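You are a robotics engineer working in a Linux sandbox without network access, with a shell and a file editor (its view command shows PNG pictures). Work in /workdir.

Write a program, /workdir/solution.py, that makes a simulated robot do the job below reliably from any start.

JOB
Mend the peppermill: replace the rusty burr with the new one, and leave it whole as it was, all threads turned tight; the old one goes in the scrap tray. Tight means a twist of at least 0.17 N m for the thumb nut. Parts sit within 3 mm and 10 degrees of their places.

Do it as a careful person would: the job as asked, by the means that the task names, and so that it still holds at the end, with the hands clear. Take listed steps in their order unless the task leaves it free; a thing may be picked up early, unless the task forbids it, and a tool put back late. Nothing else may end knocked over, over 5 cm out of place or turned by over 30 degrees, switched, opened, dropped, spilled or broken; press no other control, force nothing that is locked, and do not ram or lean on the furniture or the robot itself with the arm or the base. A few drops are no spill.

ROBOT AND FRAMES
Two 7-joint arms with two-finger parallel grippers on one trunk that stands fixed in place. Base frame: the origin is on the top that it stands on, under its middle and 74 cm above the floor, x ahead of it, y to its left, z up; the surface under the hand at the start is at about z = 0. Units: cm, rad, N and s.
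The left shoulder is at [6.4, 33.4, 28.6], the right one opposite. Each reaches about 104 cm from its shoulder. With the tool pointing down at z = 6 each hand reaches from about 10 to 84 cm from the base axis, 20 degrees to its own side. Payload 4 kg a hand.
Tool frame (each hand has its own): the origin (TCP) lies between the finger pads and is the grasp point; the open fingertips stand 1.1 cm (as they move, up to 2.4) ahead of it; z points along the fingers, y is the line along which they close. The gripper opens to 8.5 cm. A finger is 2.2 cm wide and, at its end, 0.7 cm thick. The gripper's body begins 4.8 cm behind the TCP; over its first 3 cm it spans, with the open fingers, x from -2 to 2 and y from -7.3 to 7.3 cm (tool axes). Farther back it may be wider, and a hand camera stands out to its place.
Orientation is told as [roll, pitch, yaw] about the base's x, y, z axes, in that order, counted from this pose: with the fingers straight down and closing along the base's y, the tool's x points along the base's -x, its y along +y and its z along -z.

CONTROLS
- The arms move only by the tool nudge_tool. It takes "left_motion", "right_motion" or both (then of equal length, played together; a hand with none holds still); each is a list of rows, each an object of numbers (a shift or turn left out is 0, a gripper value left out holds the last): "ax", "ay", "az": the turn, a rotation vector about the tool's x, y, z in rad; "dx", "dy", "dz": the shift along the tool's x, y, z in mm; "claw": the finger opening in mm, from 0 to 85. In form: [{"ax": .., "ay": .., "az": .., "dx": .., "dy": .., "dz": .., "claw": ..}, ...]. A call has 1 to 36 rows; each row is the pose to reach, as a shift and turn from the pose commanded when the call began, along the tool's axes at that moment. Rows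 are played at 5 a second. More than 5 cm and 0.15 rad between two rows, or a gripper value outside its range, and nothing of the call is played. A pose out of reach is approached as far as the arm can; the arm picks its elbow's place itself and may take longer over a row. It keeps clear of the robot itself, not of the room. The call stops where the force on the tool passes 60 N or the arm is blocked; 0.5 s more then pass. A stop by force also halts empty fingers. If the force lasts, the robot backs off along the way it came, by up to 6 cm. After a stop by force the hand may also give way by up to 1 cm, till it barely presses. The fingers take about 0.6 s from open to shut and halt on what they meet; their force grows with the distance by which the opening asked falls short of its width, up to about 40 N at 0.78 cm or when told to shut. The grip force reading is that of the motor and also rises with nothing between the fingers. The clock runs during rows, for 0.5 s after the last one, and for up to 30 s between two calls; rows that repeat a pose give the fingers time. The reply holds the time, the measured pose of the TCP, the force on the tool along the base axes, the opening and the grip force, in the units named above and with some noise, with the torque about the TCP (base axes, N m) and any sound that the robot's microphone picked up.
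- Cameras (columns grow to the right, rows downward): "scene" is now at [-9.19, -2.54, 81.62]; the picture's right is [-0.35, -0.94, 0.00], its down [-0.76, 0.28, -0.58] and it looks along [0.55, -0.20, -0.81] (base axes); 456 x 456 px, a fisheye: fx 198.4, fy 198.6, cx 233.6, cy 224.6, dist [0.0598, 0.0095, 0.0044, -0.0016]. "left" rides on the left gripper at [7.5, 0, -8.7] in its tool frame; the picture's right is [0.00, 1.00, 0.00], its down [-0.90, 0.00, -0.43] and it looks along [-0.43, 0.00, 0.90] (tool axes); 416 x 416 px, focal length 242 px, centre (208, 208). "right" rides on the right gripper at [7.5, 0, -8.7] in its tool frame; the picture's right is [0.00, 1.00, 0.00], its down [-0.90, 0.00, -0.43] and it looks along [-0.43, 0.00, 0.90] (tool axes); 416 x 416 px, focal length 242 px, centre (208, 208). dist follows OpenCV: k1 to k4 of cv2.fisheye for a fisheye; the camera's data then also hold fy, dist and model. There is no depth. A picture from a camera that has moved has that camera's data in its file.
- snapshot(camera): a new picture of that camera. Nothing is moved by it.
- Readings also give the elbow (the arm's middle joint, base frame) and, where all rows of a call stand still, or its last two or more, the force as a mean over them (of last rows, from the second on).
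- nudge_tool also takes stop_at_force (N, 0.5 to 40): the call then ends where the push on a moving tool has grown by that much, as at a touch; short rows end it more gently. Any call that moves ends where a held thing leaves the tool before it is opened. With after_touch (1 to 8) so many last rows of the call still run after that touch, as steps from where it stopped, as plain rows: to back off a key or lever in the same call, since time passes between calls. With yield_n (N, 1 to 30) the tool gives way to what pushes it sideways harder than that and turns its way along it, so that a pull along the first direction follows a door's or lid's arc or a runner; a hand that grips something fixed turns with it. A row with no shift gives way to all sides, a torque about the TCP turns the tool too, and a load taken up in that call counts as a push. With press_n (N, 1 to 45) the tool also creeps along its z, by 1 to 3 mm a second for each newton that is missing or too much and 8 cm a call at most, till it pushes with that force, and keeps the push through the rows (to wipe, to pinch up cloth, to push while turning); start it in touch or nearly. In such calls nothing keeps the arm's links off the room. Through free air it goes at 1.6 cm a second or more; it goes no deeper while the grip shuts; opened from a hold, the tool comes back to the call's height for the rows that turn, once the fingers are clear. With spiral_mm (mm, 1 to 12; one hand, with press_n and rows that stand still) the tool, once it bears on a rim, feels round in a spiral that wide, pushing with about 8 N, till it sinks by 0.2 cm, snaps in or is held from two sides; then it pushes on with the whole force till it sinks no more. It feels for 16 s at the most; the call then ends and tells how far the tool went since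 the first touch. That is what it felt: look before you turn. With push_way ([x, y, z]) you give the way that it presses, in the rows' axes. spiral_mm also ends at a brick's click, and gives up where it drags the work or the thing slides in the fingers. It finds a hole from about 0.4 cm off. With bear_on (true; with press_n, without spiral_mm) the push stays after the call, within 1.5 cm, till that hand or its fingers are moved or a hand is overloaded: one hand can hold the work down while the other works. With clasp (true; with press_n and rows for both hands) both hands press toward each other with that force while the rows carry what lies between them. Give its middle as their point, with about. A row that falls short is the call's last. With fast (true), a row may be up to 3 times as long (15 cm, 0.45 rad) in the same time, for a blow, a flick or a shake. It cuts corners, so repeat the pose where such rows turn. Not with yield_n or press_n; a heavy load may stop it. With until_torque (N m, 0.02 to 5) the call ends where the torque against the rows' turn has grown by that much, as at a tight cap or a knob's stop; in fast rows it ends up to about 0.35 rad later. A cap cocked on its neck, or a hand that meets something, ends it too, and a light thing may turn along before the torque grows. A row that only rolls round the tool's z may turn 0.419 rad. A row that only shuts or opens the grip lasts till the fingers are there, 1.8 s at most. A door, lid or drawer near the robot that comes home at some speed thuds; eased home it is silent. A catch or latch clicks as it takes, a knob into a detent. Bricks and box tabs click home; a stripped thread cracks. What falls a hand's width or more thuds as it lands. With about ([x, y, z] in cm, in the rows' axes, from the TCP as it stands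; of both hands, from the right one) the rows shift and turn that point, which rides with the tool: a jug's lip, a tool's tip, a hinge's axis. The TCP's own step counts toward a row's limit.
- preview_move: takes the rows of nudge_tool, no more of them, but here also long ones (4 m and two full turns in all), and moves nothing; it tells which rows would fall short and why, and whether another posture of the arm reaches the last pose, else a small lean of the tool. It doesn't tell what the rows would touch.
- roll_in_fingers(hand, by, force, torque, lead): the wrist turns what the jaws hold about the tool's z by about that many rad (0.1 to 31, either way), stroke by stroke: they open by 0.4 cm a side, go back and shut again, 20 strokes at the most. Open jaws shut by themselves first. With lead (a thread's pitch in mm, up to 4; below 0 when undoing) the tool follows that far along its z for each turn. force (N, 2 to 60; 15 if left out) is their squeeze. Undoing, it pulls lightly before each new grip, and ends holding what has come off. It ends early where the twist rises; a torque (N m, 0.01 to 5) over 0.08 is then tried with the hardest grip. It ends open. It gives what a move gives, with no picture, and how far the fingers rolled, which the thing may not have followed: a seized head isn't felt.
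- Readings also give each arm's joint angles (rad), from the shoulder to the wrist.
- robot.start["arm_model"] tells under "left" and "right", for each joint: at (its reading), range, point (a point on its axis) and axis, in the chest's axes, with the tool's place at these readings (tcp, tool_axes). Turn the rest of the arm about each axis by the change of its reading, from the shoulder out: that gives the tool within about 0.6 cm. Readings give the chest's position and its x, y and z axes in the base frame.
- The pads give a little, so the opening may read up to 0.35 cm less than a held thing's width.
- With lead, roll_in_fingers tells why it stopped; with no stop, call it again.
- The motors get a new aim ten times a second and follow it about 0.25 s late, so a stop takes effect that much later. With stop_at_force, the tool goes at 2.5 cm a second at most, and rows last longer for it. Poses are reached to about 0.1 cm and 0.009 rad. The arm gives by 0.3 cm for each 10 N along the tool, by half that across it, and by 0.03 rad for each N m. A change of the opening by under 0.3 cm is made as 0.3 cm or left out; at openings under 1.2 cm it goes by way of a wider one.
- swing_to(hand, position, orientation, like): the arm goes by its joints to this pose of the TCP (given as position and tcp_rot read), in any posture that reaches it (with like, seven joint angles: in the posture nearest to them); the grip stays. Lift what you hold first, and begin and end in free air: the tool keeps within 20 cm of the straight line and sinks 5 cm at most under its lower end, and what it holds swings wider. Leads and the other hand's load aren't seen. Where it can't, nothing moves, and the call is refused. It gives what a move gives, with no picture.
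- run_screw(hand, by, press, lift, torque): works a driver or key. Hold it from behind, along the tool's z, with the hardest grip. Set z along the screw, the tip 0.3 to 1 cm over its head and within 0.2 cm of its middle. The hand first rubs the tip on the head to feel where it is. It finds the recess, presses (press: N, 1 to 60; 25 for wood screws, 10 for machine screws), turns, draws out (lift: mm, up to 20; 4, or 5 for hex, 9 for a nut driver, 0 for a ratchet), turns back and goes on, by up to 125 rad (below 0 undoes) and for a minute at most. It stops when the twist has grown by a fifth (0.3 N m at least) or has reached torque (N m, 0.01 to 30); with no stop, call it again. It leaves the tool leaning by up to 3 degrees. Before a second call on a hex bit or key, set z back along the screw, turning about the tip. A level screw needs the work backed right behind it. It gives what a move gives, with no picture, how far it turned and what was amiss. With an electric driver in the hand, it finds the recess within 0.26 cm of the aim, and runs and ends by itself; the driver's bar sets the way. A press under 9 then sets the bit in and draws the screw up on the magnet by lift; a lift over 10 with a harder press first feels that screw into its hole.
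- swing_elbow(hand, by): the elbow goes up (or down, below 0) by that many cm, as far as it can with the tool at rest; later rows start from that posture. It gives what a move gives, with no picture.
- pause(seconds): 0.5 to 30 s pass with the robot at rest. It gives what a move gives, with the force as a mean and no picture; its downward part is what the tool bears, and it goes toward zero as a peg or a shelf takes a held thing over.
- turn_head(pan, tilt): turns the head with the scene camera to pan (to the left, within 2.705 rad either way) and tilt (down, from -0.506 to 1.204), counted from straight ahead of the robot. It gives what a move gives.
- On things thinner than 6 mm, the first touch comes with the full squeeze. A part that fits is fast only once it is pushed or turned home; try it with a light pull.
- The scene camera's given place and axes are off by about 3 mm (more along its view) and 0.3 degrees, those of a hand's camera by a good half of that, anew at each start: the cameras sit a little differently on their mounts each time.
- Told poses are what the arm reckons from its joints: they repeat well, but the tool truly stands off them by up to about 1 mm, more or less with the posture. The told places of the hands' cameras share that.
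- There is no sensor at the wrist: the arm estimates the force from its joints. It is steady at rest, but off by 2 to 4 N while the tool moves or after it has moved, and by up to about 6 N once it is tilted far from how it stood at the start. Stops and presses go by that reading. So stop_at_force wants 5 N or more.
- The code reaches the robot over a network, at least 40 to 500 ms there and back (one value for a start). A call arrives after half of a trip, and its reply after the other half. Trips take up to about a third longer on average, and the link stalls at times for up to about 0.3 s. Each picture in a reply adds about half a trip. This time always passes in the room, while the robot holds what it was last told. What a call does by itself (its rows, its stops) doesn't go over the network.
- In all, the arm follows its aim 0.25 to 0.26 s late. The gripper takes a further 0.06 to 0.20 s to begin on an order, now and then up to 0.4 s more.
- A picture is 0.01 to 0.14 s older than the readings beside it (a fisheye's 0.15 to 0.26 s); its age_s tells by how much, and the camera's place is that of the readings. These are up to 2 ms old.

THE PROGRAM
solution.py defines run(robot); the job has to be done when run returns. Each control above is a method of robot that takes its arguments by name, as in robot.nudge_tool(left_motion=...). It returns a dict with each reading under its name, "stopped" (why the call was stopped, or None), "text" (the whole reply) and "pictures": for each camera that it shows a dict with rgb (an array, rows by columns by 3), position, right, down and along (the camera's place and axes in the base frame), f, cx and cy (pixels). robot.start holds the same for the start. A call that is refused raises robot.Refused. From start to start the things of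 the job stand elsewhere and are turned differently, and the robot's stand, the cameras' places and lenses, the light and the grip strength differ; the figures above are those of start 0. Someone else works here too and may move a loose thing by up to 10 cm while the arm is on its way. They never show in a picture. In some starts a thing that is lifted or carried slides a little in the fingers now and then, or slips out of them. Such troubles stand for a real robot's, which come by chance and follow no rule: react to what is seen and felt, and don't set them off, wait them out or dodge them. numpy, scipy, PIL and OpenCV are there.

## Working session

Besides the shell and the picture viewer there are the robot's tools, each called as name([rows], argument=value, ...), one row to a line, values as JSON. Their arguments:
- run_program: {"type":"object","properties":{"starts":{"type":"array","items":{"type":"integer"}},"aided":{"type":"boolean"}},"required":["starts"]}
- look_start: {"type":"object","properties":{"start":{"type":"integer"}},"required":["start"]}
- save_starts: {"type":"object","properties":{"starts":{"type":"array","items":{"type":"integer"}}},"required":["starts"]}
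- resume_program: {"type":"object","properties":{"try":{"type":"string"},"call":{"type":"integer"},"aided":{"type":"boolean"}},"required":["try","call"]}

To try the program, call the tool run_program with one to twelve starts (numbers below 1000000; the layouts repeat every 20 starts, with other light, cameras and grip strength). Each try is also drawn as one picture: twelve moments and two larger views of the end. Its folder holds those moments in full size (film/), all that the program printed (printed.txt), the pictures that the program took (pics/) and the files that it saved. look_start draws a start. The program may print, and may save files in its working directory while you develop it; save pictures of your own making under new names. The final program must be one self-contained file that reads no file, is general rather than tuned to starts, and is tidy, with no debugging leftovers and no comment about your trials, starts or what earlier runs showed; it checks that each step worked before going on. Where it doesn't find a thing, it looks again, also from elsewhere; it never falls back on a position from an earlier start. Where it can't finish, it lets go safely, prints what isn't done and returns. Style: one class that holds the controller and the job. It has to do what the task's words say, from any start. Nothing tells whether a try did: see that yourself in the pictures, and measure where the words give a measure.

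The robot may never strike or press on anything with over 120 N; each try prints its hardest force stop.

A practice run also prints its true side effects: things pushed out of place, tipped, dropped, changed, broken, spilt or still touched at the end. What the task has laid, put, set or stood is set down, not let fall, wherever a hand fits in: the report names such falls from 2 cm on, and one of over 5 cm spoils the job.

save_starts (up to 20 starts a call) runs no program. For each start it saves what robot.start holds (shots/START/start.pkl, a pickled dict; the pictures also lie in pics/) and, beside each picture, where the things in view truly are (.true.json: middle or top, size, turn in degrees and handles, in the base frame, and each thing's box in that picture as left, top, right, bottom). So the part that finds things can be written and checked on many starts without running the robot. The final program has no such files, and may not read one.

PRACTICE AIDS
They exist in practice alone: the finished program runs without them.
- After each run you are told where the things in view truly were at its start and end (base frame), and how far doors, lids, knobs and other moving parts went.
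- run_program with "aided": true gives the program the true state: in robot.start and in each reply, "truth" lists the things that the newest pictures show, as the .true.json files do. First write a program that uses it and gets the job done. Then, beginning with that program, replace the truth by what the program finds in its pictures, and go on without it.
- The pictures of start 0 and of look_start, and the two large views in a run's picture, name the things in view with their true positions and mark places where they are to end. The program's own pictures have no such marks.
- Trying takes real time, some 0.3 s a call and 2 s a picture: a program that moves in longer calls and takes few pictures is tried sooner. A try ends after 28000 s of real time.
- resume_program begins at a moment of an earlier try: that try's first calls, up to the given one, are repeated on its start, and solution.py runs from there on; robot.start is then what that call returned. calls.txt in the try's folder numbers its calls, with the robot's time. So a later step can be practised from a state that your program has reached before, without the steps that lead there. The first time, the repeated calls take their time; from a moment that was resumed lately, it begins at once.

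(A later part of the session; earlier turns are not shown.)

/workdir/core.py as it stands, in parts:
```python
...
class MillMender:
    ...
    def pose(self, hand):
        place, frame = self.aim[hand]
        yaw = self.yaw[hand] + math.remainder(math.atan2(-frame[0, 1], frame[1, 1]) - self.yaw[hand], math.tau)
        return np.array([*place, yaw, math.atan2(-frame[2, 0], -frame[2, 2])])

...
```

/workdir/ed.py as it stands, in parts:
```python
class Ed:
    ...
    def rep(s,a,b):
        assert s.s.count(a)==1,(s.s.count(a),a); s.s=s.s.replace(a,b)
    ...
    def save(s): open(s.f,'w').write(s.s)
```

```bash
cd /workdir && sed -n 920,1400p core.py
```

```text
            for spot, cost in self.free_spots(hand, name):
                options = []
                for yaw in yaws[::2]:
                    knob = spot + KNOB_REACH * np.array([math.cos(yaw + load['turn']), math.sin(yaw + load['turn'])])
                    if name != 'crank' or self.room_at(knob) > 2.5 + room:
                        pose = self.tool_pose(hand, [*spot, 0], yaw, part['tilt'], load['offset'])
                        poses = [self.raised(pose, 4), pose]
                        options += self.goal(hand, poses, part['claw'] + 0.6, load, [], cost, room)
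                goals += sorted(options, key=lambda goal: goal[1] + abs(goal[0][0][3] - self.yaw[hand]) / 0.9)[:2]
        return goals

    def room_at(self, points, skip=None):
        """How much bare table lies round points."""
        room = self.on_map(1, np.atleast_2d(points))
        known = [solid for name in self.things if name != skip and not (self.held and name == self.held['name'])
                 for solid in self.solids(name)]
        for solid in STAND + self.blocked + known:
            if solid.bottom < 10:
                room = np.minimum(room, self.beside(solid, np.atleast_2d(points)))
        return room

    def free_spots(self, hand, name):
        """Spots on the bare table, near the mill and out of the way of the burr and the tray, with their costs."""
        points = self.ground[::3, ::3, :2].reshape(-1, 2)
        room = self.room_at(points, name) - PARTS[name]['radius']
        from_mill = np.linalg.norm(points - self.things['mill'][:2], axis=1)
        from_shoulder = np.linalg.norm(points - SHOULDER[:2] * [1, SIDE[hand]], axis=1)
        from_other_arm = np.linalg.norm(points - SHOULDER[:2] * [1, -SIDE[hand]], axis=1)
        cost = from_mill / 8 + 1.2 * np.maximum(5.5 - room, 0) + 0.4 * np.maximum(9 - self.on_map(0, points), 0)
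        cost += 0.4 * np.maximum(np.abs(from_shoulder - 50) - 14, 0) + 0.3 * np.maximum(from_mill - 28, 0)
        cost += 0.4 * np.maximum(20 - from_other_arm, 0)
        for other in {'new burr', 'tray'} - {name}:
            keep_off = 21 if name == 'barrel' else 14
            cost += 0.5 * np.maximum(keep_off - np.linalg.norm(points - self.things[other][:2], axis=1), 0)
        cost[(room < 2.2) | (from_shoulder < 27) | (from_shoulder > 70)] = np.inf
        spots = []
        while len(spots) < 30 and np.isfinite(cost.min()):
            best = cost.argmin()
            spots.append((points[best], cost[best]))
            cost[np.linalg.norm(points - points[best], axis=1) < 3.5] = np.inf
        return spots

    def load_of(self, name, pose):
        """How a part lies in a hand that grips it at a pose."""
        where = self.things[name]
        return dict(name=name, offset=self.axes(pose).T @ (where[:3] - pose[:3]), turn=where[3] - pose[3])

    def lifted(self, name, grip):
        return self.raised(grip, SHAFT_TOP + 2.5 - self.things[name][2] if self.on_mill(name) else 4)

    def plan_fetch(self, name, target):
        """Chooses a hand and a grip that serve both for taking a part and for putting it down."""
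        for room, hand in itertools.product((0.7, -0.5), sorted(SIDE, key=lambda h: h != self.hand)):
            goals = self.grip_goals(hand, name, room)
            if goals and hand != self.hand:
                self.park(self.hand)
                self.hand = hand
                if hand not in self.lens_shift:
                    self.calibrate(list(self.circle(self.things['mill'])))
                    goals = self.grip_goals(hand, name, room)
            for _ in range(3):
                found = self.find_way(hand, goals, WIDE)
                if not found:
                    break
                way, (_, grip) = found
                load = self.load_of(name, grip)
                lead = [*way, grip, self.lifted(name, grip)]
                places = self.put_goals(hand, load, target, room + 0.5)
                if self.find_way(hand, places, PARTS[name]['width'], load, lead):
                    return way, grip
                goals = [goal for goal in goals if goal[0][1] is not grip]
        return None

    # ---------------------------------------------------------------- taking and putting

    def feel_down(self, to, force=6.0, step=0.45):
        """Sinks gently till the hand touches something or its TCP is at this height; gives the height reached."""
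        pose = self.pose(self.hand)
        self.move(self.hand, self.raised(pose, to - pose[2]), step=step, stop_at_force=force)
        return self.state[self.hand + '_position'][2]

    def rise(self, by, step=3.0, **options):
        return self.move(self.hand, self.raised(self.pose(self.hand), by), step=step, **options)

    def holding(self):
        """Whether the fingers still have the part; notes where it is, or was last."""
        if self.held:
            name, (place, frame) = self.held['name'], self.measured(self.hand)
            self.things[name] = np.append(place + frame @ self.held['offset'], self.yaw[self.hand] + self.held['turn'])
            if abs(self.state[self.hand + '_gripper_width'] - PARTS[name]['width']) > 0.6:
                self.log('LOST', name)
                self.held = None
        return self.held is not None

    def take(self, name, target):
        """Grips a part where it is and lifts it; tells whether it is in the hand."""
        part = PARTS[name]
        plan = self.plan_fetch(name, target)
        if not plan:
            raise RuntimeError(f'neither hand finds a way to move the {name}')
        hand, (way, grip) = self.hand, plan
        if self.claw[hand] < WIDE - 0.1:
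            self.set_claw(hand, WIDE)
        if not self.follow(hand, way):
            return False
        self.lift_elbow(hand)
        expected = self.things[name].copy()
        if not self.spot(name):
            return False
        mounted = self.on_mill(name)
        turned = self.things[name][3] - expected[3] if name == 'crank' else 0
        grip = self.grip_pose(hand, name, self.things[name], grip[3] + turned)
        above = SHAFT_TOP + 3.5 if part['tilt'] and mounted else self.things[name][2] + part['height'] + 3.2
        self.move(hand, self.raised(grip, above - grip[2]), step=1.5, claw=part['claw'])
        if part['tilt']:
            self.feel_down(grip[2] + 0.4, force=9)
            floor = self.feel_down(grip[2] - 0.6, force=5, step=0.12)
            arrived = abs(floor + 0.2 - grip[2]) < 0.45
            self.rise(floor + 0.2 - self.pose(hand)[2])
        else:
            arrived = self.feel_down(grip[2], force=9) < grip[2] + 0.25
        if arrived:
            if name == 'nut' and mounted:
                self.unscrew()
            else:
                # The fingers reach past the cover; they must not close on the barrel under it.
                self.set_claw(hand, part['width'] - 0.4 if name == 'cover' and mounted else 0)
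            self.held = self.load_of(name, np.array([*self.measured(hand)[0], *self.pose(hand)[3:]]))
            self.held['offset'][1] = 0
            if name == 'nut':
                self.held['offset'][2] = part['grip']
        if not self.holding():
            self.set_claw(hand, part['claw'] + 0.8)
            self.rise(above + 3 - self.pose(hand)[2])
            return False
        c, s = math.cos(grip[3]), math.sin(grip[3])
        self.check_load(self.look(hand), [[0.8 * c, 0.8 * s, 0, 0], [-0.3 * s, 0.3 * c, 0, 0]])
        self.rise(SHAFT_TOP + 2.5 - self.things[name][2] if mounted else 4, step=1.0)
        if self.claw[hand]:
            self.set_claw(hand, 0)
        return self.holding()

    def stand_up(self, name, fall):
        """Grips a fallen part by its waist, swings it upright as far as the wrist allows and lets it go."""
        hand, part, where = self.hand, PARTS[name], self.things[name]
        claw, goals, swings = part['claw'] + 0.6, [], {}
        turns = np.arange(0, math.tau, math.pi if fall.lean < math.pi else math.pi / 4)
        for turn, tilt in itertools.product(turns, TILTS):
            overlap = min(1.0, (fall.waist - 0.25 - 1.1 * abs(math.sin(tilt))) / math.cos(tilt))
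            if overlap > 0.3:
                offset = np.array([0, 0, self.finger_length(part['width']) - overlap])
                grip = self.tool_pose(hand, where + [0, 0, fall.waist, 0], where[3] + turn, tilt, offset)
                end = np.clip(tilt + (-fall.lean if turn else fall.lean), min(TILTS), max(TILTS))
                swings[tuple(grip)] = end, offset
                lean_left = fall.lean - abs(end - tilt)
                goals += self.goal(hand, [self.raised(grip, 7), grip], claw, None, [name], 8 * lean_left, -0.6)
        found = self.find_way(hand, goals, WIDE)
        if not found:
            raise RuntimeError(f'there is no way to grip the fallen {name}')
        way, (_, grip) = found
        self.log('STAND UP', name, np.round(grip, 2), swings[tuple(grip)])
        if not self.follow(hand, way):
            return
        self.set_claw(hand, claw)
        if self.feel_down(grip[2], step=0.3) < grip[2] + 0.5 and abs(self.set_claw(hand, 0) - part['width']) < 0.6:
            self.rise(7, step=1.0)
            self.blocked.append(Solid(*self.things.pop(name)[:2], 3, 0, 0))
            self.swing_down(name, *swings[tuple(grip)])
        self.set_claw(hand, claw)
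        self.rise(part['height'] + 4, step=1.5)
        self.set_claw(hand, WIDE)

    def swing_down(self, name, tilt, offset):
        """Brings a part that is held at an offset down on a roomy spot, with the tool at this tilt."""
        hand, part, goals = self.hand, PARTS[name], []
        for (spot, cost), yaw in itertools.product(self.free_spots(hand, name), np.arange(0, math.tau, math.pi / 4)):
            pose = self.tool_pose(hand, [*spot, part['height'] / 2], yaw, tilt, offset)
            cost += 0.3 * max(20 - self.on_map(0, [spot])[0], 0)
            goals += self.goal(hand, [self.raised(pose, 5), pose], part['claw'], None, cost=cost)
        found = self.find_way(hand, goals, part['width'])
        if found:
            self.follow(hand, found[0])
        self.feel_down(1.0, step=0.3)
        place, frame = self.measured(hand)
        self.things[name] = np.array([*(place + frame @ offset)[:2], 0, 0])

    def check_load(self, view, freedoms, least=0.0):
        """Notes how the held part truly lies in the fingers, if it is off by the least that counts."""
        name = self.held['name']
        pose, score = self.refine([view], LOOKS[name], self.things[name], freedoms)
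        shift = (pose - self.things[name])[:3]
        self.log('  load', name, np.round(self.aim[self.hand][1].T @ shift, 2), round(score, 2))
        if score > 0.25 and np.linalg.norm(shift) > least:
            self.held['offset'] += self.aim[self.hand][1].T @ shift
            self.holding()

    def bring(self, target):
        """Carries the held part to hang over its target; tells whether it hangs there."""
        for room in (0.8, 0.8, 0.8, -0.3, -0.3):
            goals = self.put_goals(self.hand, self.held, target, room)
            found = self.find_way(self.hand, goals, self.state[self.hand + '_gripper_width'], self.held)
            if not found:
                continue
            arrived = self.follow(self.hand, found[0])
            if not self.holding():
                return False
            if arrived:
                self.lift_elbow(self.hand)
                view = self.look(self.hand)
                if self.held:
                    self.check_load(view, [[0, 0, 0.8, 0]], least=0.2)
                    if target == 'table' or self.track(target, view):
                        return True
                    self.look_about(target)
                if not self.holding():
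                    return False
        return False

    def release(self):
        """Lets go of the part where it stands, and backs off upward."""
        name, self.held = self.held['name'], None
        part = PARTS[name]
        self.set_claw(self.hand, part['claw'])
        top = max(self.things[name][2] + part['height'], SHAFT_TOP if self.on_mill(name) else 0)
        self.rise(top + 3.5 - self.pose(self.hand)[2], step=1.5)
        self.rise(3, claw=WIDE)

    def set_down(self, target):
        """Stands the held part on the table or in the tray; tells whether it is seen there."""
        name = self.held['name']
        for _ in range(3):
            if not self.bring(target):
                return False
            start = self.pose(self.hand)[2]
            rest = start - self.things[name][2] + (TRAY_FLOOR if target == 'tray' else 0)
            self.rise(rest + 2.5 - start)
            height = self.feel_down(rest - 1.0, step=0.3)
            if not self.holding():
                return False
            if height < rest + 0.8:
                self.release()
                return self.spot(name)
            self.blocked.append(Solid(*self.things[name][:2], 3, 0, self.things[name][2]))
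            self.rise(start - height)
        return False

    def mount(self):
        """Threads the held part onto the shaft and lets it go on its seat; tells whether it is seen on the mill."""
        name, hand = self.held['name'], self.hand
        if not self.bring('mill'):
            return False
        mill, pose = self.things['mill'], self.pose(hand)
        seat = np.array([*mill[:2], PARTS[name]['seat']])
        swing = math.remainder(mill[3] - self.things[name][3], math.tau) if name == 'crank' else 0
        pose = self.tool_pose(hand, seat, pose[3] + swing, pose[4], self.held['offset'])
        rest = pose[2] + (PITCH * THREAD / math.tau if name == 'nut' else 0)
        self.move(hand, self.raised(pose, SHAFT_TOP + 1.0 - seat[2]), step=1.0)
        for attempt in range(4):
            if attempt:
                way = self.aim[hand][1].T @ [0, 0, -1]
                self.call('nudge_tool', **{hand + '_motion': [{}] * 2}, press_n=6, spiral_mm=4, push_way=way.tolist())
                self.resync(hand)
            short = self.feel_down(rest - 0.7, force=5) - rest
            self.log('MOUNT', name, round(short, 2))
            if not self.holding():
                return False
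            if short < 0.3 and (name != 'nut' or self.catch_thread()):
                break
        else:
            # A part that hangs on the shaft is safe to let go, and the picture tells whether it is home.
            if name == 'nut' or short > 0.9:
                self.rise(SHAFT_TOP + 2.5 - self.things[name][2], step=1.0)
                return False
        if name == 'nut':
            self.tight = self.tighten()
        self.release()
        return self.spot(name)

    def roll(self, to, **options):
        """Rolls the upright hand to a yaw, on the mill's axis and as high as the thumb nut is on its thread."""
        nut, (place, frame) = PARTS['nut'], self.aim[self.hand]
        height = nut['seat'] + nut['grip'] + PITCH * (THREAD - self.engaged) / math.tau
        end = np.array([*self.things['mill'][:2], height, to, 0])
        change = np.append(10 * (end[:3] - place) @ frame, self.pose(self.hand)[3] - to)
        rows = [dict(zip(('dx', 'dy', 'dz', 'az'), map(float, row)))
                for row in np.linspace(np.zeros(4), change, 2 + int(abs(change[3]) / 0.4))[1:]]
        reply = self.call('nudge_tool', **{self.hand + '_motion': rows}, **options)
        self.aim[self.hand], self.yaw[self.hand] = (end[:3], self.axes(end)), to
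        if reply['stopped'] or options:
            self.resync(self.hand)

    def regrip(self, twist, grip):
        """Grips the thumb nut anew, with the wrist twisted so far from its middle; tells whether the fingers met it."""
        width = PARTS['nut']['width']
        self.set_claw(self.hand, width + 1.1)
        self.roll(self.bearing(self.hand, self.pose(self.hand)) + math.pi + twist)
        return self.set_claw(self.hand, grip) > (grip + width) / 2 - 0.05

    def feel_axis(self, way):
        """Grips the thumb nut from two sides; that draws the hand onto its axis, so that turning drags nothing."""
        for twist in (way * math.pi / 4, -way * math.pi / 4):
            if self.regrip(twist, 0):
                place, frame = self.measured(self.hand)
                across = np.array([*frame[:2, 1], 0, 0])
                self.note('mill', self.things['mill'] + across * (across[:2] @ (place[:2] - self.things['mill'][:2])))

    def stroke(self, way, length, grip):
        """Turns the thumb nut with a fresh grip: off if way is 1, on if it is -1. Tells whether the fingers met it."""
        length = min(length, STROKE)
        if not self.regrip(-way * length / 2, grip):
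            return False
        self.engaged -= way * length
        self.roll(self.yaw[self.hand] + way * length, press_n=4)
        return True

    def comes_free(self):
        """Tries the gripped thumb nut with a light pull, and sets it back if it holds."""
        rest = self.pose(self.hand)
        if self.rise(0.9, step=0.15, stop_at_force=7):
            return True
        self.move(self.hand, rest)
        return False

    def unscrew(self):
        """Turns the thumb nut off until a light pull lifts it."""
        self.tight = False
        self.feel_axis(1)
        for _ in range(18):
            if self.engaged > -0.3:
                if not self.stroke(1, STROKE, 0):
                    return
                continue
            self.set_claw(self.hand, 0)
            if self.comes_free():
                return
            self.engaged = 0.0
        raise RuntimeError('the thumb nut does not come off')

    def catch_thread(self):
        """Turns the held thumb nut a little way on; tells whether its thread has caught."""
        start = self.pose(self.hand)
        turned = start + [0, 0, -PITCH * FIRST_TURN / math.tau, -FIRST_TURN, 0]
        turned[:3] += (self.axes(start) - self.axes(turned)) @ self.held['offset']
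        self.move(self.hand, turned)
        if self.comes_free():
            self.move(self.hand, self.raised(start, 0.9))
            self.feel_down(start[2] - 0.6, force=5)
            return False
        self.engaged = FIRST_TURN
        return True

    def tighten(self):
        """Runs the thumb nut down lightly, then turns it tight and tries it once more."""
        nut = PARTS['nut']
        self.feel_axis(-1)
        while self.engaged < THREAD - 2.5:
            if not self.stroke(-1, THREAD - 1.5 - self.engaged, nut['width'] - 0.4):
                return False
        self.engaged, tight = THREAD, 0
        self.set_claw(self.hand, nut['width'] + 1.1)
        self.roll(self.bearing(self.hand, self.pose(self.hand)) + math.pi + 1.2)
        for _ in range(7):
            reply = self.call('roll_in_fingers', hand=self.hand, by=1.0 if tight else 10.0, force=20.0,
                              lead=10 * PITCH, torque=0.33)
            self.resync(self.hand)
            why = reply['stopped'] or ''
            tight = tight + 1 if 'torque asked' in why else 0
            if tight == 2 or 'nothing' in why:
                break
        return tight == 2

    # ---------------------------------------------------------------- the job

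    def placed_right(self, name, target):
        """Whether a part was last seen as it should be: on the table, in the tray or seated on the mill."""
        if name not in self.things or self.held and self.held['name'] == name:
            return False
        where = self.things[name]
        if target != 'mill':
            return not self.on_mill(name) and self.in_tray(where) == (target == 'tray')
        askew = name == 'crank' and abs(math.remainder(where[3] - self.things['mill'][3], math.tau)) > 0.12
        loose = name == 'nut' and not self.tight
        return self.on_mill(name) and where[2] < PARTS[name]['seat'] + 0.1 and not askew and not loose

    def transfer(self, name, target):
        """Brings a part to the table, the tray or the mill, and finds it again whenever it gets away."""
        self.log('TRANSFER', name, target)
        for _ in range(8):
            if self.placed_right(name, target):
                break
            if self.take(name, target) and (self.mount() if target == 'mill' else self.set_down(target)):
                continue
            if self.held and self.set_down('table'):
                continue
            if self.held:
                raise RuntimeError(f'there is no way to put the {name} down')
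            self.search(name)
        if not self.placed_right(name, target):
            raise RuntimeError(f'the {name} does not get to the {target}')

    def work_off(self):
        while self.steps:
            self.transfer(*self.steps[0])
            self.steps.pop(0)

    def mend(self):
        self.find_things()
        self.find_room()
        self.work_off()
        if not (self.spot('crank') and self.placed_right('crank', 'mill')):
            self.steps = [('nut', 'table'), ('crank', 'mill'), ('nut', 'mill')]
            self.work_off()

    def let_go(self):
        """Sets down what is still in the hand, and takes the hand away."""
        if self.holding():
            self.set_down('table')
        if self.holding():
            self.mount()
        if self.holding():
            self.feel_down(PARTS[self.held['name']]['grip'] - 1)
        if self.holding():
            self.release()
        if self.hand:
            self.set_claw(self.hand, WIDE)
            self.park(self.hand)

    def run(self):
        for work in (self.mend, self.let_go):
            try:
                work()
            except Exception as trouble:
                print(f'Stopped: {trouble}.')
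        if self.steps:
            print('Not done:', ', '.join(f'{name} to the {target}' for name, target in self.steps))
        else:
            print('The mill has its new burr and is tight again; the rusty burr is in the scrap tray.')

    def log(self, *words):
        pass
```

```bash
cd /workdir && ls runs/039_start1007 runs/039_start1007/pics | head -30; for s in 1000 1005 1007 1008; do echo $s; tail -22 runs/039_start$s/calls.txt | awk '{printf "%s:%s:%s ", $1,$2,$4}'; echo; cat runs/039_start$s/printed.txt; done; cat dev.py; cat build.sh; cat final.py
```

```text
runs/039_start1007:
calls.txt
film
film.png
pics
printed.txt
solution.py

runs/039_start1007/pics:
000_left.json
000_left.png
000_right.json
000_right.png
000_scene.json
000_scene.png
004_left.json
004_left.png
008_left.json
008_left.png
013_right.json
013_right.png
017_right.json
017_right.png
023_right.json
023_right.png
027_right.json
027_right.png
030_right.json
030_right.png
034_right.json
1000
284:456.9:nudge_tool 285:458.7:nudge_tool 286:458.8:snapshot 287:460.1:nudge_tool 288:461.9:nudge_tool 289:463.8:nudge_tool 290:463.9:snapshot 291:465.4:nudge_tool 292:465.5:preview_move 293:467.5:nudge_tool 294:468.7:nudge_tool 295:468.8:snapshot 296:470.0:nudge_tool 297:471.6:nudge_tool 298:475.5:nudge_tool 299:477.0:nudge_tool 300:477.8:nudge_tool 301:479.3:nudge_tool 302:481.0:nudge_tool 303:481.1:preview_move 304:482.1:nudge_tool 305:485.3:nudge_tool 
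Stopped: row 1 steps farther than a row can; nothing moved.
Not done: nut to the mill
1005
270:435.7:nudge_tool 271:435.9:preview_move 272:438.3:nudge_tool 273:440.8:nudge_tool 274:443.3:swing_elbow 275:443.4:snapshot 276:444.6:nudge_tool 277:446.3:nudge_tool 278:450.1:nudge_tool 279:451.9:nudge_tool 280:455.8:nudge_tool 281:457.5:nudge_tool 282:474.7:nudge_tool 283:475.9:nudge_tool 284:479.7:nudge_tool 285:481.3:nudge_tool 286:482.2:nudge_tool 287:483.6:nudge_tool 288:485.2:nudge_tool 289:485.4:preview_move 290:486.4:nudge_tool 291:489.2:nudge_tool 
Stopped: row 1 steps farther than a row can; nothing moved.
Not done: nut to the mill
1007
259:488.8:nudge_tool 260:491.2:nudge_tool 261:491.6:snapshot 262:493.2:nudge_tool 263:495.3:nudge_tool 264:497.4:nudge_tool 265:497.7:snapshot 266:499.5:nudge_tool 267:500.0:preview_move 268:502.2:nudge_tool 269:503.6:nudge_tool 270:504.0:snapshot 271:505.5:nudge_tool 272:507.4:nudge_tool 273:511.4:nudge_tool 274:513.2:nudge_tool 275:514.3:nudge_tool 276:516.2:nudge_tool 277:518.1:nudge_tool 278:518.5:preview_move 279:519.6:nudge_tool 280:523.6:nudge_tool 
Stopped: row 1 steps farther than a row can; nothing moved.
Not done: nut to the mill
1008
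261:404.9:snapshot 262:406.3:nudge_tool 263:406.4:preview_move 264:409.0:nudge_tool 265:411.7:nudge_tool 266:411.7:snapshot 267:412.8:nudge_tool 268:414.4:nudge_tool 269:418.1:nudge_tool 270:420.0:nudge_tool 271:423.9:nudge_tool 272:425.4:nudge_tool 273:442.6:nudge_tool 274:443.7:nudge_tool 275:447.4:nudge_tool 276:449.0:nudge_tool 277:449.8:nudge_tool 278:451.2:nudge_tool 279:452.4:nudge_tool 280:452.6:preview_move 281:453.7:nudge_tool 282:456.4:nudge_tool 
Stopped: row 1 steps farther than a row can; nothing moved.
Not done: nut to the mill


import json, time, traceback
TRUE = {'nut': 'thumb nut', 'crank': 'mill crank', 'cover': 'domed cover', 'barrel': 'mill barrel', 'old burr': 'rusty burr',
        'new burr': 'new burr', 'mill': 'pepper mill base', 'tray': 'scrap tray'}


class Dev(MillMender):
    def __init__(self, robot):
        self.record = []
        self.file = open('log.txt', 'w')
        self.known = {}
        self.tag = 'start'
        if 'left_position' not in robot.start:
            robot.start = dict(robot.pause(seconds=0.5), pictures={})
        self.truth(robot.start)
        super().__init__(robot)

    def truth(self, reply):
        T = reply.get('truth') or []
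        T = T if isinstance(T, list) else T.get('things', [])
        self.now = T
        for t in T:
            o = self.known.get(t['name'])
            mine = getattr(self, 'busy', None)
            if o and hasattr(self, 'state') and t['name'] in TRUE.values() and t['name'] != TRUE.get(mine) and np.linalg.norm(np.subtract(o['centre'], t['centre'])) > 0.8:
                self.log('SHIFTED', t['name'], o['centre'], '->', t['centre'], o['yaw'], t['yaw'], 'tilt', t.get('tilt'))
            if o and t['name'] in ('pepper mill base',) and hasattr(self, 'state'):
                last = getattr(self, 'mill_was', o)
                if np.linalg.norm(np.subtract(last['centre'], t['centre'])) > 0.15 or abs(math.remainder(last['yaw'] - t['yaw'], 360)) > 2.5:
                    self.log('DRAGGED', last['centre'], last['yaw'], '->', t['centre'], t['yaw'])
                    last = t
                self.mill_was = last
            self.known[t['name']] = t

    def log(self, *words):
        print('%6.1f' % self.state['t'], *words, file=self.file, flush=True)

    def call(self, control, **a):
        rep = super().call(control, **a)
        self.truth(rep)
        h = a.get('hand') or ('left' if 'left_motion' in a else 'right' if 'right_motion' in a else self.hand or 'right')
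        if control != 'turn_head':
            extra = [ln for ln in rep['text'].split('\n') if not ln.startswith(('left_', 'right_', 't:', 'chest', 'head pan', 'stopped')) and 'joints allow' not in ln]
            o = {k: v for k, v in a.items() if not k.endswith('motion') and k != 'hand'}
            self.log('  .', control[:5], h[0], o or '', rep[h + '_position'], rep[h + '_tcp_rot'], 'F', rep[h + '_ft_force'], 'w', rep[h + '_gripper_width'],
                     'q', np.round(rep[h + '_joint angles'], 1).tolist(), 'e', np.round(rep[h + '_elbow']).tolist(), (rep['stopped'] or '').replace('stopped in row','').replace('the force on the tool changed by as much as was asked','TOUCH').split('; the comm')[0][:110], *[e[:150] for e in extra], self.inhand())
        return rep

    def look(self, camera):
        self.holding()
        rep = self.robot.snapshot(camera=camera)
        self.truth(rep)
        return self.digest(camera, rep['pictures'][camera])

    def digest(self, camera, picture):
        h = camera if camera in SIDE else 'right'
        self.log('PIC', len(self.record), self.tag)
        self.record.append(dict(camera=camera, tag=self.tag, picture=picture, truth=self.now, t=self.state['t'], held=self.held and dict(self.held), hand=self.hand,
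                                tcp=self.measured(h), width=self.state[h + '_gripper_width'], things={k: np.array(v) for k, v in self.things.items()},
                                lens=dict(self.lens_shift), state={k: v for k, v in self.state.items() if k not in ('pictures', 'truth')}))
        return super().digest(camera, picture)

    def true(self, name):
        t = self.known.get(TRUE[name])
        if name == 'mill' and not t:
            t = self.known.get('mill crank')
            if not t:
                return None
            yaw = math.radians(t['yaw'])
            return np.array([t['centre'][0] - 3.72 * math.cos(yaw), t['centre'][1] - 3.72 * math.sin(yaw), 0, yaw])
        if name == 'tray' and not t:
            t = self.known.get('mill scrap')
            return t and np.array([*t['top'][:2], 0, math.radians(t['yaw'])])
        if not t:
            return None
        yaw = math.radians(t['yaw'])
        p = np.array([*t['centre'][:2], t['foot_top_z'][0], yaw])
        if name == 'crank':
            r = 3.72 + 0.032 * t['tilt']
            p[:2] -= r * np.array([math.cos(yaw), math.sin(yaw)])
            p[2] += 0.14 * t['tilt']
        return p

    def error(self, name):
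        t = self.true(name)
        if t is None or name not in self.things:
            return np.round(self.things.get(name, 0), 2)
        e = self.things[name] - t
        e[3] = math.degrees(math.remainder(e[3], math.pi / 2 if name == 'tray' else math.tau)) * (name in ('crank', 'mill', 'tray'))
        return '%s err %s tilt %s' % (np.round(self.things[name], 2), np.round(e, 2), self.known.get(TRUE[name], {}).get('tilt'))

    def save(self):
        import pickle
        pickle.dump(self.record, open('rec.pkl', 'wb'))

    def inhand(self):
        if not getattr(self, 'held', None):
            return ''
        t = [t for t in self.now if t['name'] == TRUE[self.held['name']]]
        if not t:
            return '[?]'
        p, R = self.measured(self.hand)
        return '[in hand %s tilt %s]' % (np.round(R.T @ (self.true(self.held['name'])[:3] - p) - self.held['offset'], 2).tolist(), t[0]['tilt'])

    def find_things(self):
        super().find_things()
        for n in ('mill', 'tray', 'new burr'):
            self.log('FOUND', n, self.error(n))

    def calibrate(self, views):
        super().calibrate(views)

    def circle(self, place, *a):
        if self.tag == 'start':
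            self.tag = 'mill'
        return super().circle(place, *a)

    def inspect(self, name):
        tag, self.tag = self.tag, 'near ' + name
        fall = super().inspect(name)
        t = self.known.get(TRUE[name], {})
        self.log('INSPECTED', name, fall and round(math.degrees(fall.lean)), 'true', t.get('centre'), t.get('tilt'))
        self.tag = tag
        return fall

    def stand_up(self, name, fall):
        self.events.append('stand ' + name)
        super().stand_up(name, fall)
        self.tag += '+'

    def spot(self, name):
        self.tag = 'spot ' + name
        ok = super().spot(name)
        self.log('SPOT', name, ok, self.error(name), '| mill', self.error('mill') if self.on_mill(name) else '')
        return ok

    def search(self, name):
        self.tag = 'search ' + name
        self.log('SEARCH', name)
        self.events.append('search ' + name)
        super().search(name)
        self.log('SEARCHED', name, self.error(name))

    def bring(self, target):
        self.tag = 'over %s %s' % (target, self.held['name'])
        ok = super().bring(target)
        self.log('OVER', target, ok, self.inhand(), self.error(target) if target != 'table' else '')
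        return ok

    def restore(self, run, t):
        import pickle
        recs = [r for r in pickle.load(open('/workdir/runs/%s/rec.pkl' % run, 'rb')) if r['t'] <= t + 0.3]
        state = self.state
        for r in recs:
            self.state, self.lens_shift, self.hand = r['state'], dict(r['lens']), r['hand']
            self.things, self.held = {k: v.copy() for k, v in r['things'].items()}, r['held'] and dict(r['held'])
            MillMender.digest(self, r['camera'], r['picture'])
            self.truth(r)
        self.record, self.state, self.maps = recs, state, None

    def transfer(self, name, target):
        self.busy = name
        super().transfer(name, target)

    events = []


def run(robot):
    np.set_printoptions(suppress=True, linewidth=200)
    m = Dev(robot)
    t0 = time.time()
    try:
        m.run()
    except Exception:
        print(traceback.format_exc()[-900:])
    finally:
        m.save()
        print('real', round(time.time() - t0), 'cpu', round(time.process_time()), m.events)
cat core.py dev.py > solution.py && python3 -c "import ast;ast.parse(open('solution.py').read())" && python3 -m pyflakes solution.py 2>/dev/null
"""core.py without its logging -> solution.py"""
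import ast,sys
src=open('core.py').read(); lines=src.split('\n'); drop=set()
for n in ast.walk(ast.parse(src)):
    if isinstance(n,ast.Expr) and isinstance(n.value,ast.Call) and getattr(n.value.func,'attr','')=='log' and getattr(n.value.func.value,'id','')=='self':
        drop|=set(range(n.lineno-1,n.end_lineno))
    if isinstance(n,ast.FunctionDef) and n.name=='log':
        drop|=set(range(n.lineno-2,n.end_lineno))
out='\n'.join(l for i,l in enumerate(lines) if i not in drop).rstrip('\n')+'\n\n\ndef run(robot):\n    MillMender(robot).run()\n'
t=ast.parse(out); assert 'self.log' not in out
# names that are set and never read
import collections
loads=collections.Counter(n.id for n in ast.walk(t) if isinstance(n,ast.Name) and isinstance(n.ctx,ast.Load))
attrs=collections.Counter(n.attr for n in ast.walk(t) if isinstance(n,ast.Attribute) and isinstance(n.ctx,ast.Load))
for n in ast.walk(t):
    if isinstance(n,ast.FunctionDef):
        if not attrs[n.name] and not loads[n.name] and n.name not in('run','__init__'): print('unused def',n.name)
        L={x.id for x in ast.walk(n) if isinstance(x,ast.Name) and isinstance(x.ctx,ast.Load)}
        for x in ast.walk(n):
            if isinstance(x,ast.Name) and isinstance(x.ctx,ast.Store) and x.id not in L and x.id!='_': print('unused',n.name,x.id)
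            if isinstance(x,ast.arg) and x.arg not in L and x.arg!='self': print('unused arg',n.name,x.arg)
    if isinstance(n,ast.Attribute) and isinstance(n.ctx,ast.Store) and not attrs[n.attr]: print('unused attr',n.attr)
for n in t.body:
    if isinstance(n,ast.Assign):
        for x in ast.walk(n.targets[0]):
            if isinstance(x,ast.Name) and not loads[x.id]: print('unused const',x.id)
open('solution.py','w').write(out); print(len(out.split('\n')),'lines')
```

```bash
cd /workdir && python3 - <<'E'
from ed import Ed
e=Ed('core.py')
e.rep("""        change = np.append(10 * (end[:3] - place) @ frame, self.pose(self.hand)[3] - to)
        rows = [dict(zip(('dx', 'dy', 'dz', 'az'), map(float, row)))
                for row in np.linspace(np.zeros(4), change, 2 + int(abs(change[3]) / 0.4))[1:]]
""","""        shift, turn = 10 * (end[:3] - place) @ frame, self.pose(self.hand)[3] - to
        # Only a row that does nothing but roll may turn this far, so the first row makes the whole shift.
        rows = [dict(zip(('dx', 'dy', 'dz', 'az'), map(float, (*shift, angle))))
                for angle in np.linspace(0, turn, 2 + int(abs(turn) / 0.4))]
""")
e.save()
E
cat ed.py; for s in 1000 1001; do awk '{printf "%s:%s ", $2,substr($4,1,4)}' runs/039_start$s/calls.txt | fold -w 220; echo; done
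```

```text
class Ed:
    def __init__(s,f): s.f=f; s.s=open(f).read()
    def rep(s,a,b):
        assert s.s.count(a)==1,(s.s.count(a),a); s.s=s.s.replace(a,b)
    def cut(s,a,b,new):
        i=s.s.index(a); j=s.s.index(b,i) if b else len(s.s); s.s=s.s[:i]+new+s.s[j:]
    def save(s): open(s.f,'w').write(s.s)
0.2:prev 1.9:nudg 3.3:nudg 3.4:snap 3.6:prev 7.8:nudg 7.9:snap 8.1:prev 9.7:nudg 11.1:nudg 11.2:snap 11.4:prev 15.7:nudg 15.8:snap 19.8:prev 22.6:nudg 22.7:prev 26.9:nudg 27.0:snap 27.3:prev 30.5:nudg 30.6:snap 30.8:prev
 34.0:nudg 34.1:snap 34.4:prev 37.6:nudg 37.7:snap 45.3:prev 45.6:prev 46.4:nudg 48.8:swin 48.9:snap 50.8:nudg 52.6:nudg 53.6:nudg 56.5:nudg 57.7:nudg 58.7:nudg 60.4:nudg 61.6:nudg 62.6:nudg 64.4:nudg 65.6:nudg 73.4:nudg
 75.0:nudg 79.8:nudg 81.0:nudg 88.7:nudg 90.2:nudg 95.1:nudg 96.3:nudg 104.1:nudg 105.5:nudg 110.4:nudg 111.4:nudg 119.2:nudg 120.6:nudg 125.5:nudg 126.7:nudg 134.6:nudg 136.0:nudg 140.8:nudg 142.0:nudg 149.8:nudg 151.3:
nudg 156.2:nudg 157.4:nudg 165.2:nudg 166.6:nudg 171.4:nudg 172.4:nudg 180.2:nudg 181.0:nudg 182.8:nudg 182.9:snap 184.2:nudg 184.5:prev 186.1:nudg 188.7:nudg 188.8:snap 189.7:nudg 192.7:nudg 193.8:nudg 194.8:nudg 196.1:
nudg 196.2:snap 196.4:prev 196.7:prev 198.8:nudg 201.7:nudg 201.8:snap 203.2:nudg 205.8:nudg 206.9:nudg 207.0:snap 208.8:nudg 209.1:prev 210.1:nudg 212.1:nudg 214.0:swin 214.1:snap 215.0:nudg 217.9:nudg 218.9:nudg 220.5:
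nudg 221.8:nudg 221.9:snap 222.1:prev 222.4:prev 224.1:nudg 226.4:nudg 226.5:snap 228.2:nudg 230.6:nudg 231.8:nudg 231.9:snap 234.2:nudg 235.2:nudg 235.5:prev 236.6:nudg 238.8:nudg 238.9:snap 239.8:nudg 242.7:nudg 243.9:
nudg 245.1:nudg 246.4:nudg 246.5:snap 246.8:prev 247.1:prev 248.7:nudg 250.4:nudg 250.6:snap 253.3:nudg 255.3:nudg 257.0:nudg 257.1:snap 261.0:nudg 261.3:prev 262.7:nudg 264.5:nudg 264.6:snap 265.5:nudg 268.3:nudg 269.3:
nudg 270.5:nudg 271.8:nudg 271.9:snap 272.1:prev 272.3:prev 274.3:nudg 276.3:nudg 276.4:snap 278.1:nudg 284.3:nudg 286.8:nudg 287.6:nudg 289.1:nudg 289.2:snap 292.9:nudg 293.1:prev 294.6:nudg 297.2:nudg 297.3:snap 299.1:
nudg 302.2:nudg 303.2:nudg 304.4:nudg 305.7:nudg 305.8:snap 306.1:prev 306.2:prev 307.9:nudg 309.5:nudg 309.6:snap 311.2:nudg 313.2:nudg 315.9:nudg 316.7:nudg 317.9:nudg 318.0:snap 319.4:nudg 319.6:prev 321.5:nudg 322.5:
nudg 322.8:snap 323.9:nudg 325.9:nudg 338.5:nudg 340.9:nudg 341.9:nudg 344.3:nudg 345.6:nudg 345.8:snap 346.1:prev 346.2:prev 347.5:nudg 349.1:nudg 349.2:snap 350.5:nudg 352.5:nudg 354.2:nudg 354.3:snap 355.8:nudg 355.9:
prev 357.7:nudg 359.1:nudg 359.2:snap 360.3:nudg 367.3:nudg 368.3:nudg 370.1:nudg 371.4:nudg 371.5:snap 371.9:prev 372.0:prev 373.0:nudg 375.0:nudg 375.1:snap 376.0:nudg 377.6:paus 377.7:prev 380.2:nudg 380.3:snap 380.5:
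prev 383.7:nudg 383.8:snap 384.2:prev 387.6:nudg 387.8:snap 388.0:prev 391.2:nudg 391.3:snap 391.5:prev 394.7:nudg 394.8:snap 395.0:prev 398.2:nudg 398.4:snap 398.9:prev 399.0:prev 400.2:nudg 400.3:snap 401.6:nudg 404.0:
nudg 405.7:nudg 405.8:snap 407.3:nudg 407.5:prev 409.3:nudg 410.4:nudg 410.6:snap 411.7:nudg 415.6:nudg 416.8:nudg 418.5:nudg 419.8:nudg 419.9:snap 420.2:prev 420.4:prev 423.0:nudg 425.7:nudg 425.8:snap 427.1:nudg 429.8:
nudg 431.1:nudg 431.3:snap 432.7:nudg 432.9:prev 434.8:nudg 436.6:nudg 436.7:snap 438.6:nudg 440.5:nudg 450.2:nudg 451.3:nudg 452.6:nudg 454.0:nudg 455.3:nudg 455.4:snap 455.7:prev 455.9:prev 456.9:nudg 458.7:nudg 458.8:
snap 460.1:nudg 461.9:nudg 463.8:nudg 463.9:snap 465.4:nudg 465.5:prev 467.5:nudg 468.7:nudg 468.8:snap 470.0:nudg 471.6:nudg 475.5:nudg 477.0:nudg 477.8:nudg 479.3:nudg 481.0:nudg 481.1:prev 482.1:nudg 485.3:nudg 
0.4:prev 2.6:nudg 5.2:nudg 5.7:snap 6.5:prev 11.9:nudg 12.5:snap 13.2:prev 15.3:nudg 17.4:nudg 18.0:snap 18.8:prev 23.4:nudg 23.9:snap 28.4:prev 31.6:nudg 32.1:prev 37.1:nudg 37.6:snap 38.5:prev 42.1:nudg 42.7:snap 43.6:
prev 47.2:nudg 47.8:snap 48.6:prev 52.3:nudg 52.8:snap 61.1:prev 61.9:prev 63.7:nudg 64.2:snap 66.2:nudg 68.4:nudg 69.8:nudg 71.6:nudg 73.1:nudg 74.5:nudg 76.7:nudg 78.3:nudg 79.8:nudg 82.3:nudg 83.8:nudg 92.0:nudg 93.9:
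nudg 99.2:nudg 100.8:nudg 109.1:nudg 110.9:nudg 116.2:nudg 117.7:nudg 125.9:nudg 127.9:nudg 133.2:nudg 134.8:nudg 143.1:nudg 145.0:nudg 150.4:nudg 151.8:nudg 160.1:nudg 161.5:nudg 166.8:nudg 168.2:nudg 176.4:nudg 178.3:n
udg 183.8:nudg 185.2:nudg 193.4:nudg 194.8:nudg 200.2:nudg 201.7:nudg 209.9:nudg 211.2:nudg 213.4:nudg 214.0:snap 216.0:nudg 216.8:prev 218.2:nudg 220.5:nudg 221.0:snap 222.6:nudg 226.0:nudg 227.7:nudg 229.1:nudg 230.8:n
udg 231.4:snap 232.2:prev 232.9:prev 236.0:nudg 239.0:nudg 239.6:snap 241.6:nudg 244.6:nudg 246.3:nudg 246.8:snap 249.4:nudg 250.2:prev 252.0:nudg 254.2:nudg 254.7:snap 256.4:nudg 259.5:nudg 261.1:nudg 263.0:nudg 264.9:n
udg 265.5:snap 266.3:prev 267.0:prev 269.2:nudg 271.9:nudg 272.4:snap 274.6:nudg 277.4:nudg 279.0:nudg 279.5:snap 282.4:nudg 284.2:nudg 284.9:prev 287.4:nudg 289.6:nudg 290.2:snap 291.7:nudg 295.0:nudg 296.6:nudg 299.1:n
udg 300.8:nudg 301.4:snap 302.2:prev 302.9:prev 304.6:nudg 306.3:nudg 308.2:nudg 308.7:snap 311.4:nudg 314.6:nudg 316.8:nudg 317.4:snap 321.9:nudg 322.6:prev 324.7:nudg 327.0:nudg 329.4:swin 329.9:snap 331.4:nudg 334.7:n
udg 336.1:nudg 337.5:nudg 339.2:nudg 339.7:snap 340.5:prev 341.1:prev 343.3:nudg 343.9:snap 346.2:nudg 352.8:nudg 355.6:nudg 356.9:nudg 358.4:nudg 359.0:snap 363.3:nudg 363.9:prev 365.8:nudg 368.0:nudg 368.5:snap 370.0:n
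udg 373.1:nudg 374.6:nudg 376.2:nudg 377.9:nudg 378.4:snap 379.4:prev 379.9:prev 385.5:nudg 386.0:snap 388.2:nudg 390.6:nudg 393.4:nudg 394.6:nudg 396.2:nudg 396.8:snap 398.9:nudg 399.5:prev 401.9:nudg 403.4:nudg 403.9:s
nap 405.6:nudg 413.0:nudg 414.4:nudg 417.3:nudg 419.0:nudg 419.5:snap 420.5:prev 421.0:prev 423.3:nudg 423.8:snap 425.7:nudg 428.2:nudg 430.6:nudg 431.2:snap 433.3:nudg 433.8:prev 435.7:nudg 437.6:nudg 439.6:paus 440.1:p
rev 442.3:nudg 443.5:nudg 444.0:snap 444.9:prev 448.6:nudg 449.1:snap 450.2:prev 450.8:prev 452.7:nudg 453.3:snap 455.3:nudg 457.9:nudg 460.1:nudg 460.6:snap 462.7:nudg 463.3:prev 463.8:prev 464.4:prev 465.1:prev 467.3:n
udg 468.8:nudg 469.3:snap 471.8:nudg 479.4:nudg 480.8:nudg 483.3:nudg 485.0:nudg 485.5:snap 486.4:prev 487.0:prev 490.0:nudg 493.1:nudg 494.8:nudg 495.3:snap 497.2:nudg 500.0:nudg 502.2:nudg 502.7:snap 504.8:nudg 505.4:p
rev 507.7:nudg 509.6:nudg 510.1:snap 511.9:nudg 514.7:nudg 534.7:nudg 536.3:nudg 537.9:nudg 539.9:nudg 541.2:nudg 541.7:snap 542.6:prev 543.1:prev 544.7:nudg 546.7:nudg 547.3:snap 549.3:nudg 552.3:nudg 554.0:nudg 554.5:s
nap 556.8:nudg 557.4:prev 559.6:nudg 561.3:nudg 561.8:snap 563.6:nudg 565.5:nudg 570.6:nudg 572.2:nudg 573.8:nudg 575.6:nudg 577.4:nudg 577.9:snap 578.8:prev 579.4:prev 581.1:nudg 583.4:nudg 583.9:snap 586.3:nudg 588.6:n
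udg 590.8:nudg 591.3:snap 593.5:nudg 594.1:prev 596.4:nudg 598.0:nudg 598.5:snap 600.4:nudg 602.5:nudg 606.8:nudg 608.8:nudg 610.0:nudg 611.6:nudg 612.9:nudg 614.5:nudg 616.1:nudg 618.3:nudg 619.9:nudg 621.5:nudg 624.1:n
udg 625.5:nudg 633.7:nudg 635.2:nudg 640.8:nudg 642.2:nudg 650.5:nudg 652.7:nudg 658.1:nudg 659.8:nudg 668.2:nudg 670.0:nudg 675.3:nudg 676.9:nudg 685.1:nudg 686.9:nudg 692.3:nudg 693.9:nudg 702.1:nudg 704.2:nudg 709.5:n
udg 711.1:nudg 719.4:nudg 721.3:nudg 726.8:nudg 728.2:nudg 736.5:nudg 738.3:nudg 742.5:nudg 761.9:roll 773.5:roll 775.0:nudg 776.7:nudg 778.5:nudg 779.0:snap 780.1:snap 781.7:nudg 782.3:prev 785.1:nudg 
```

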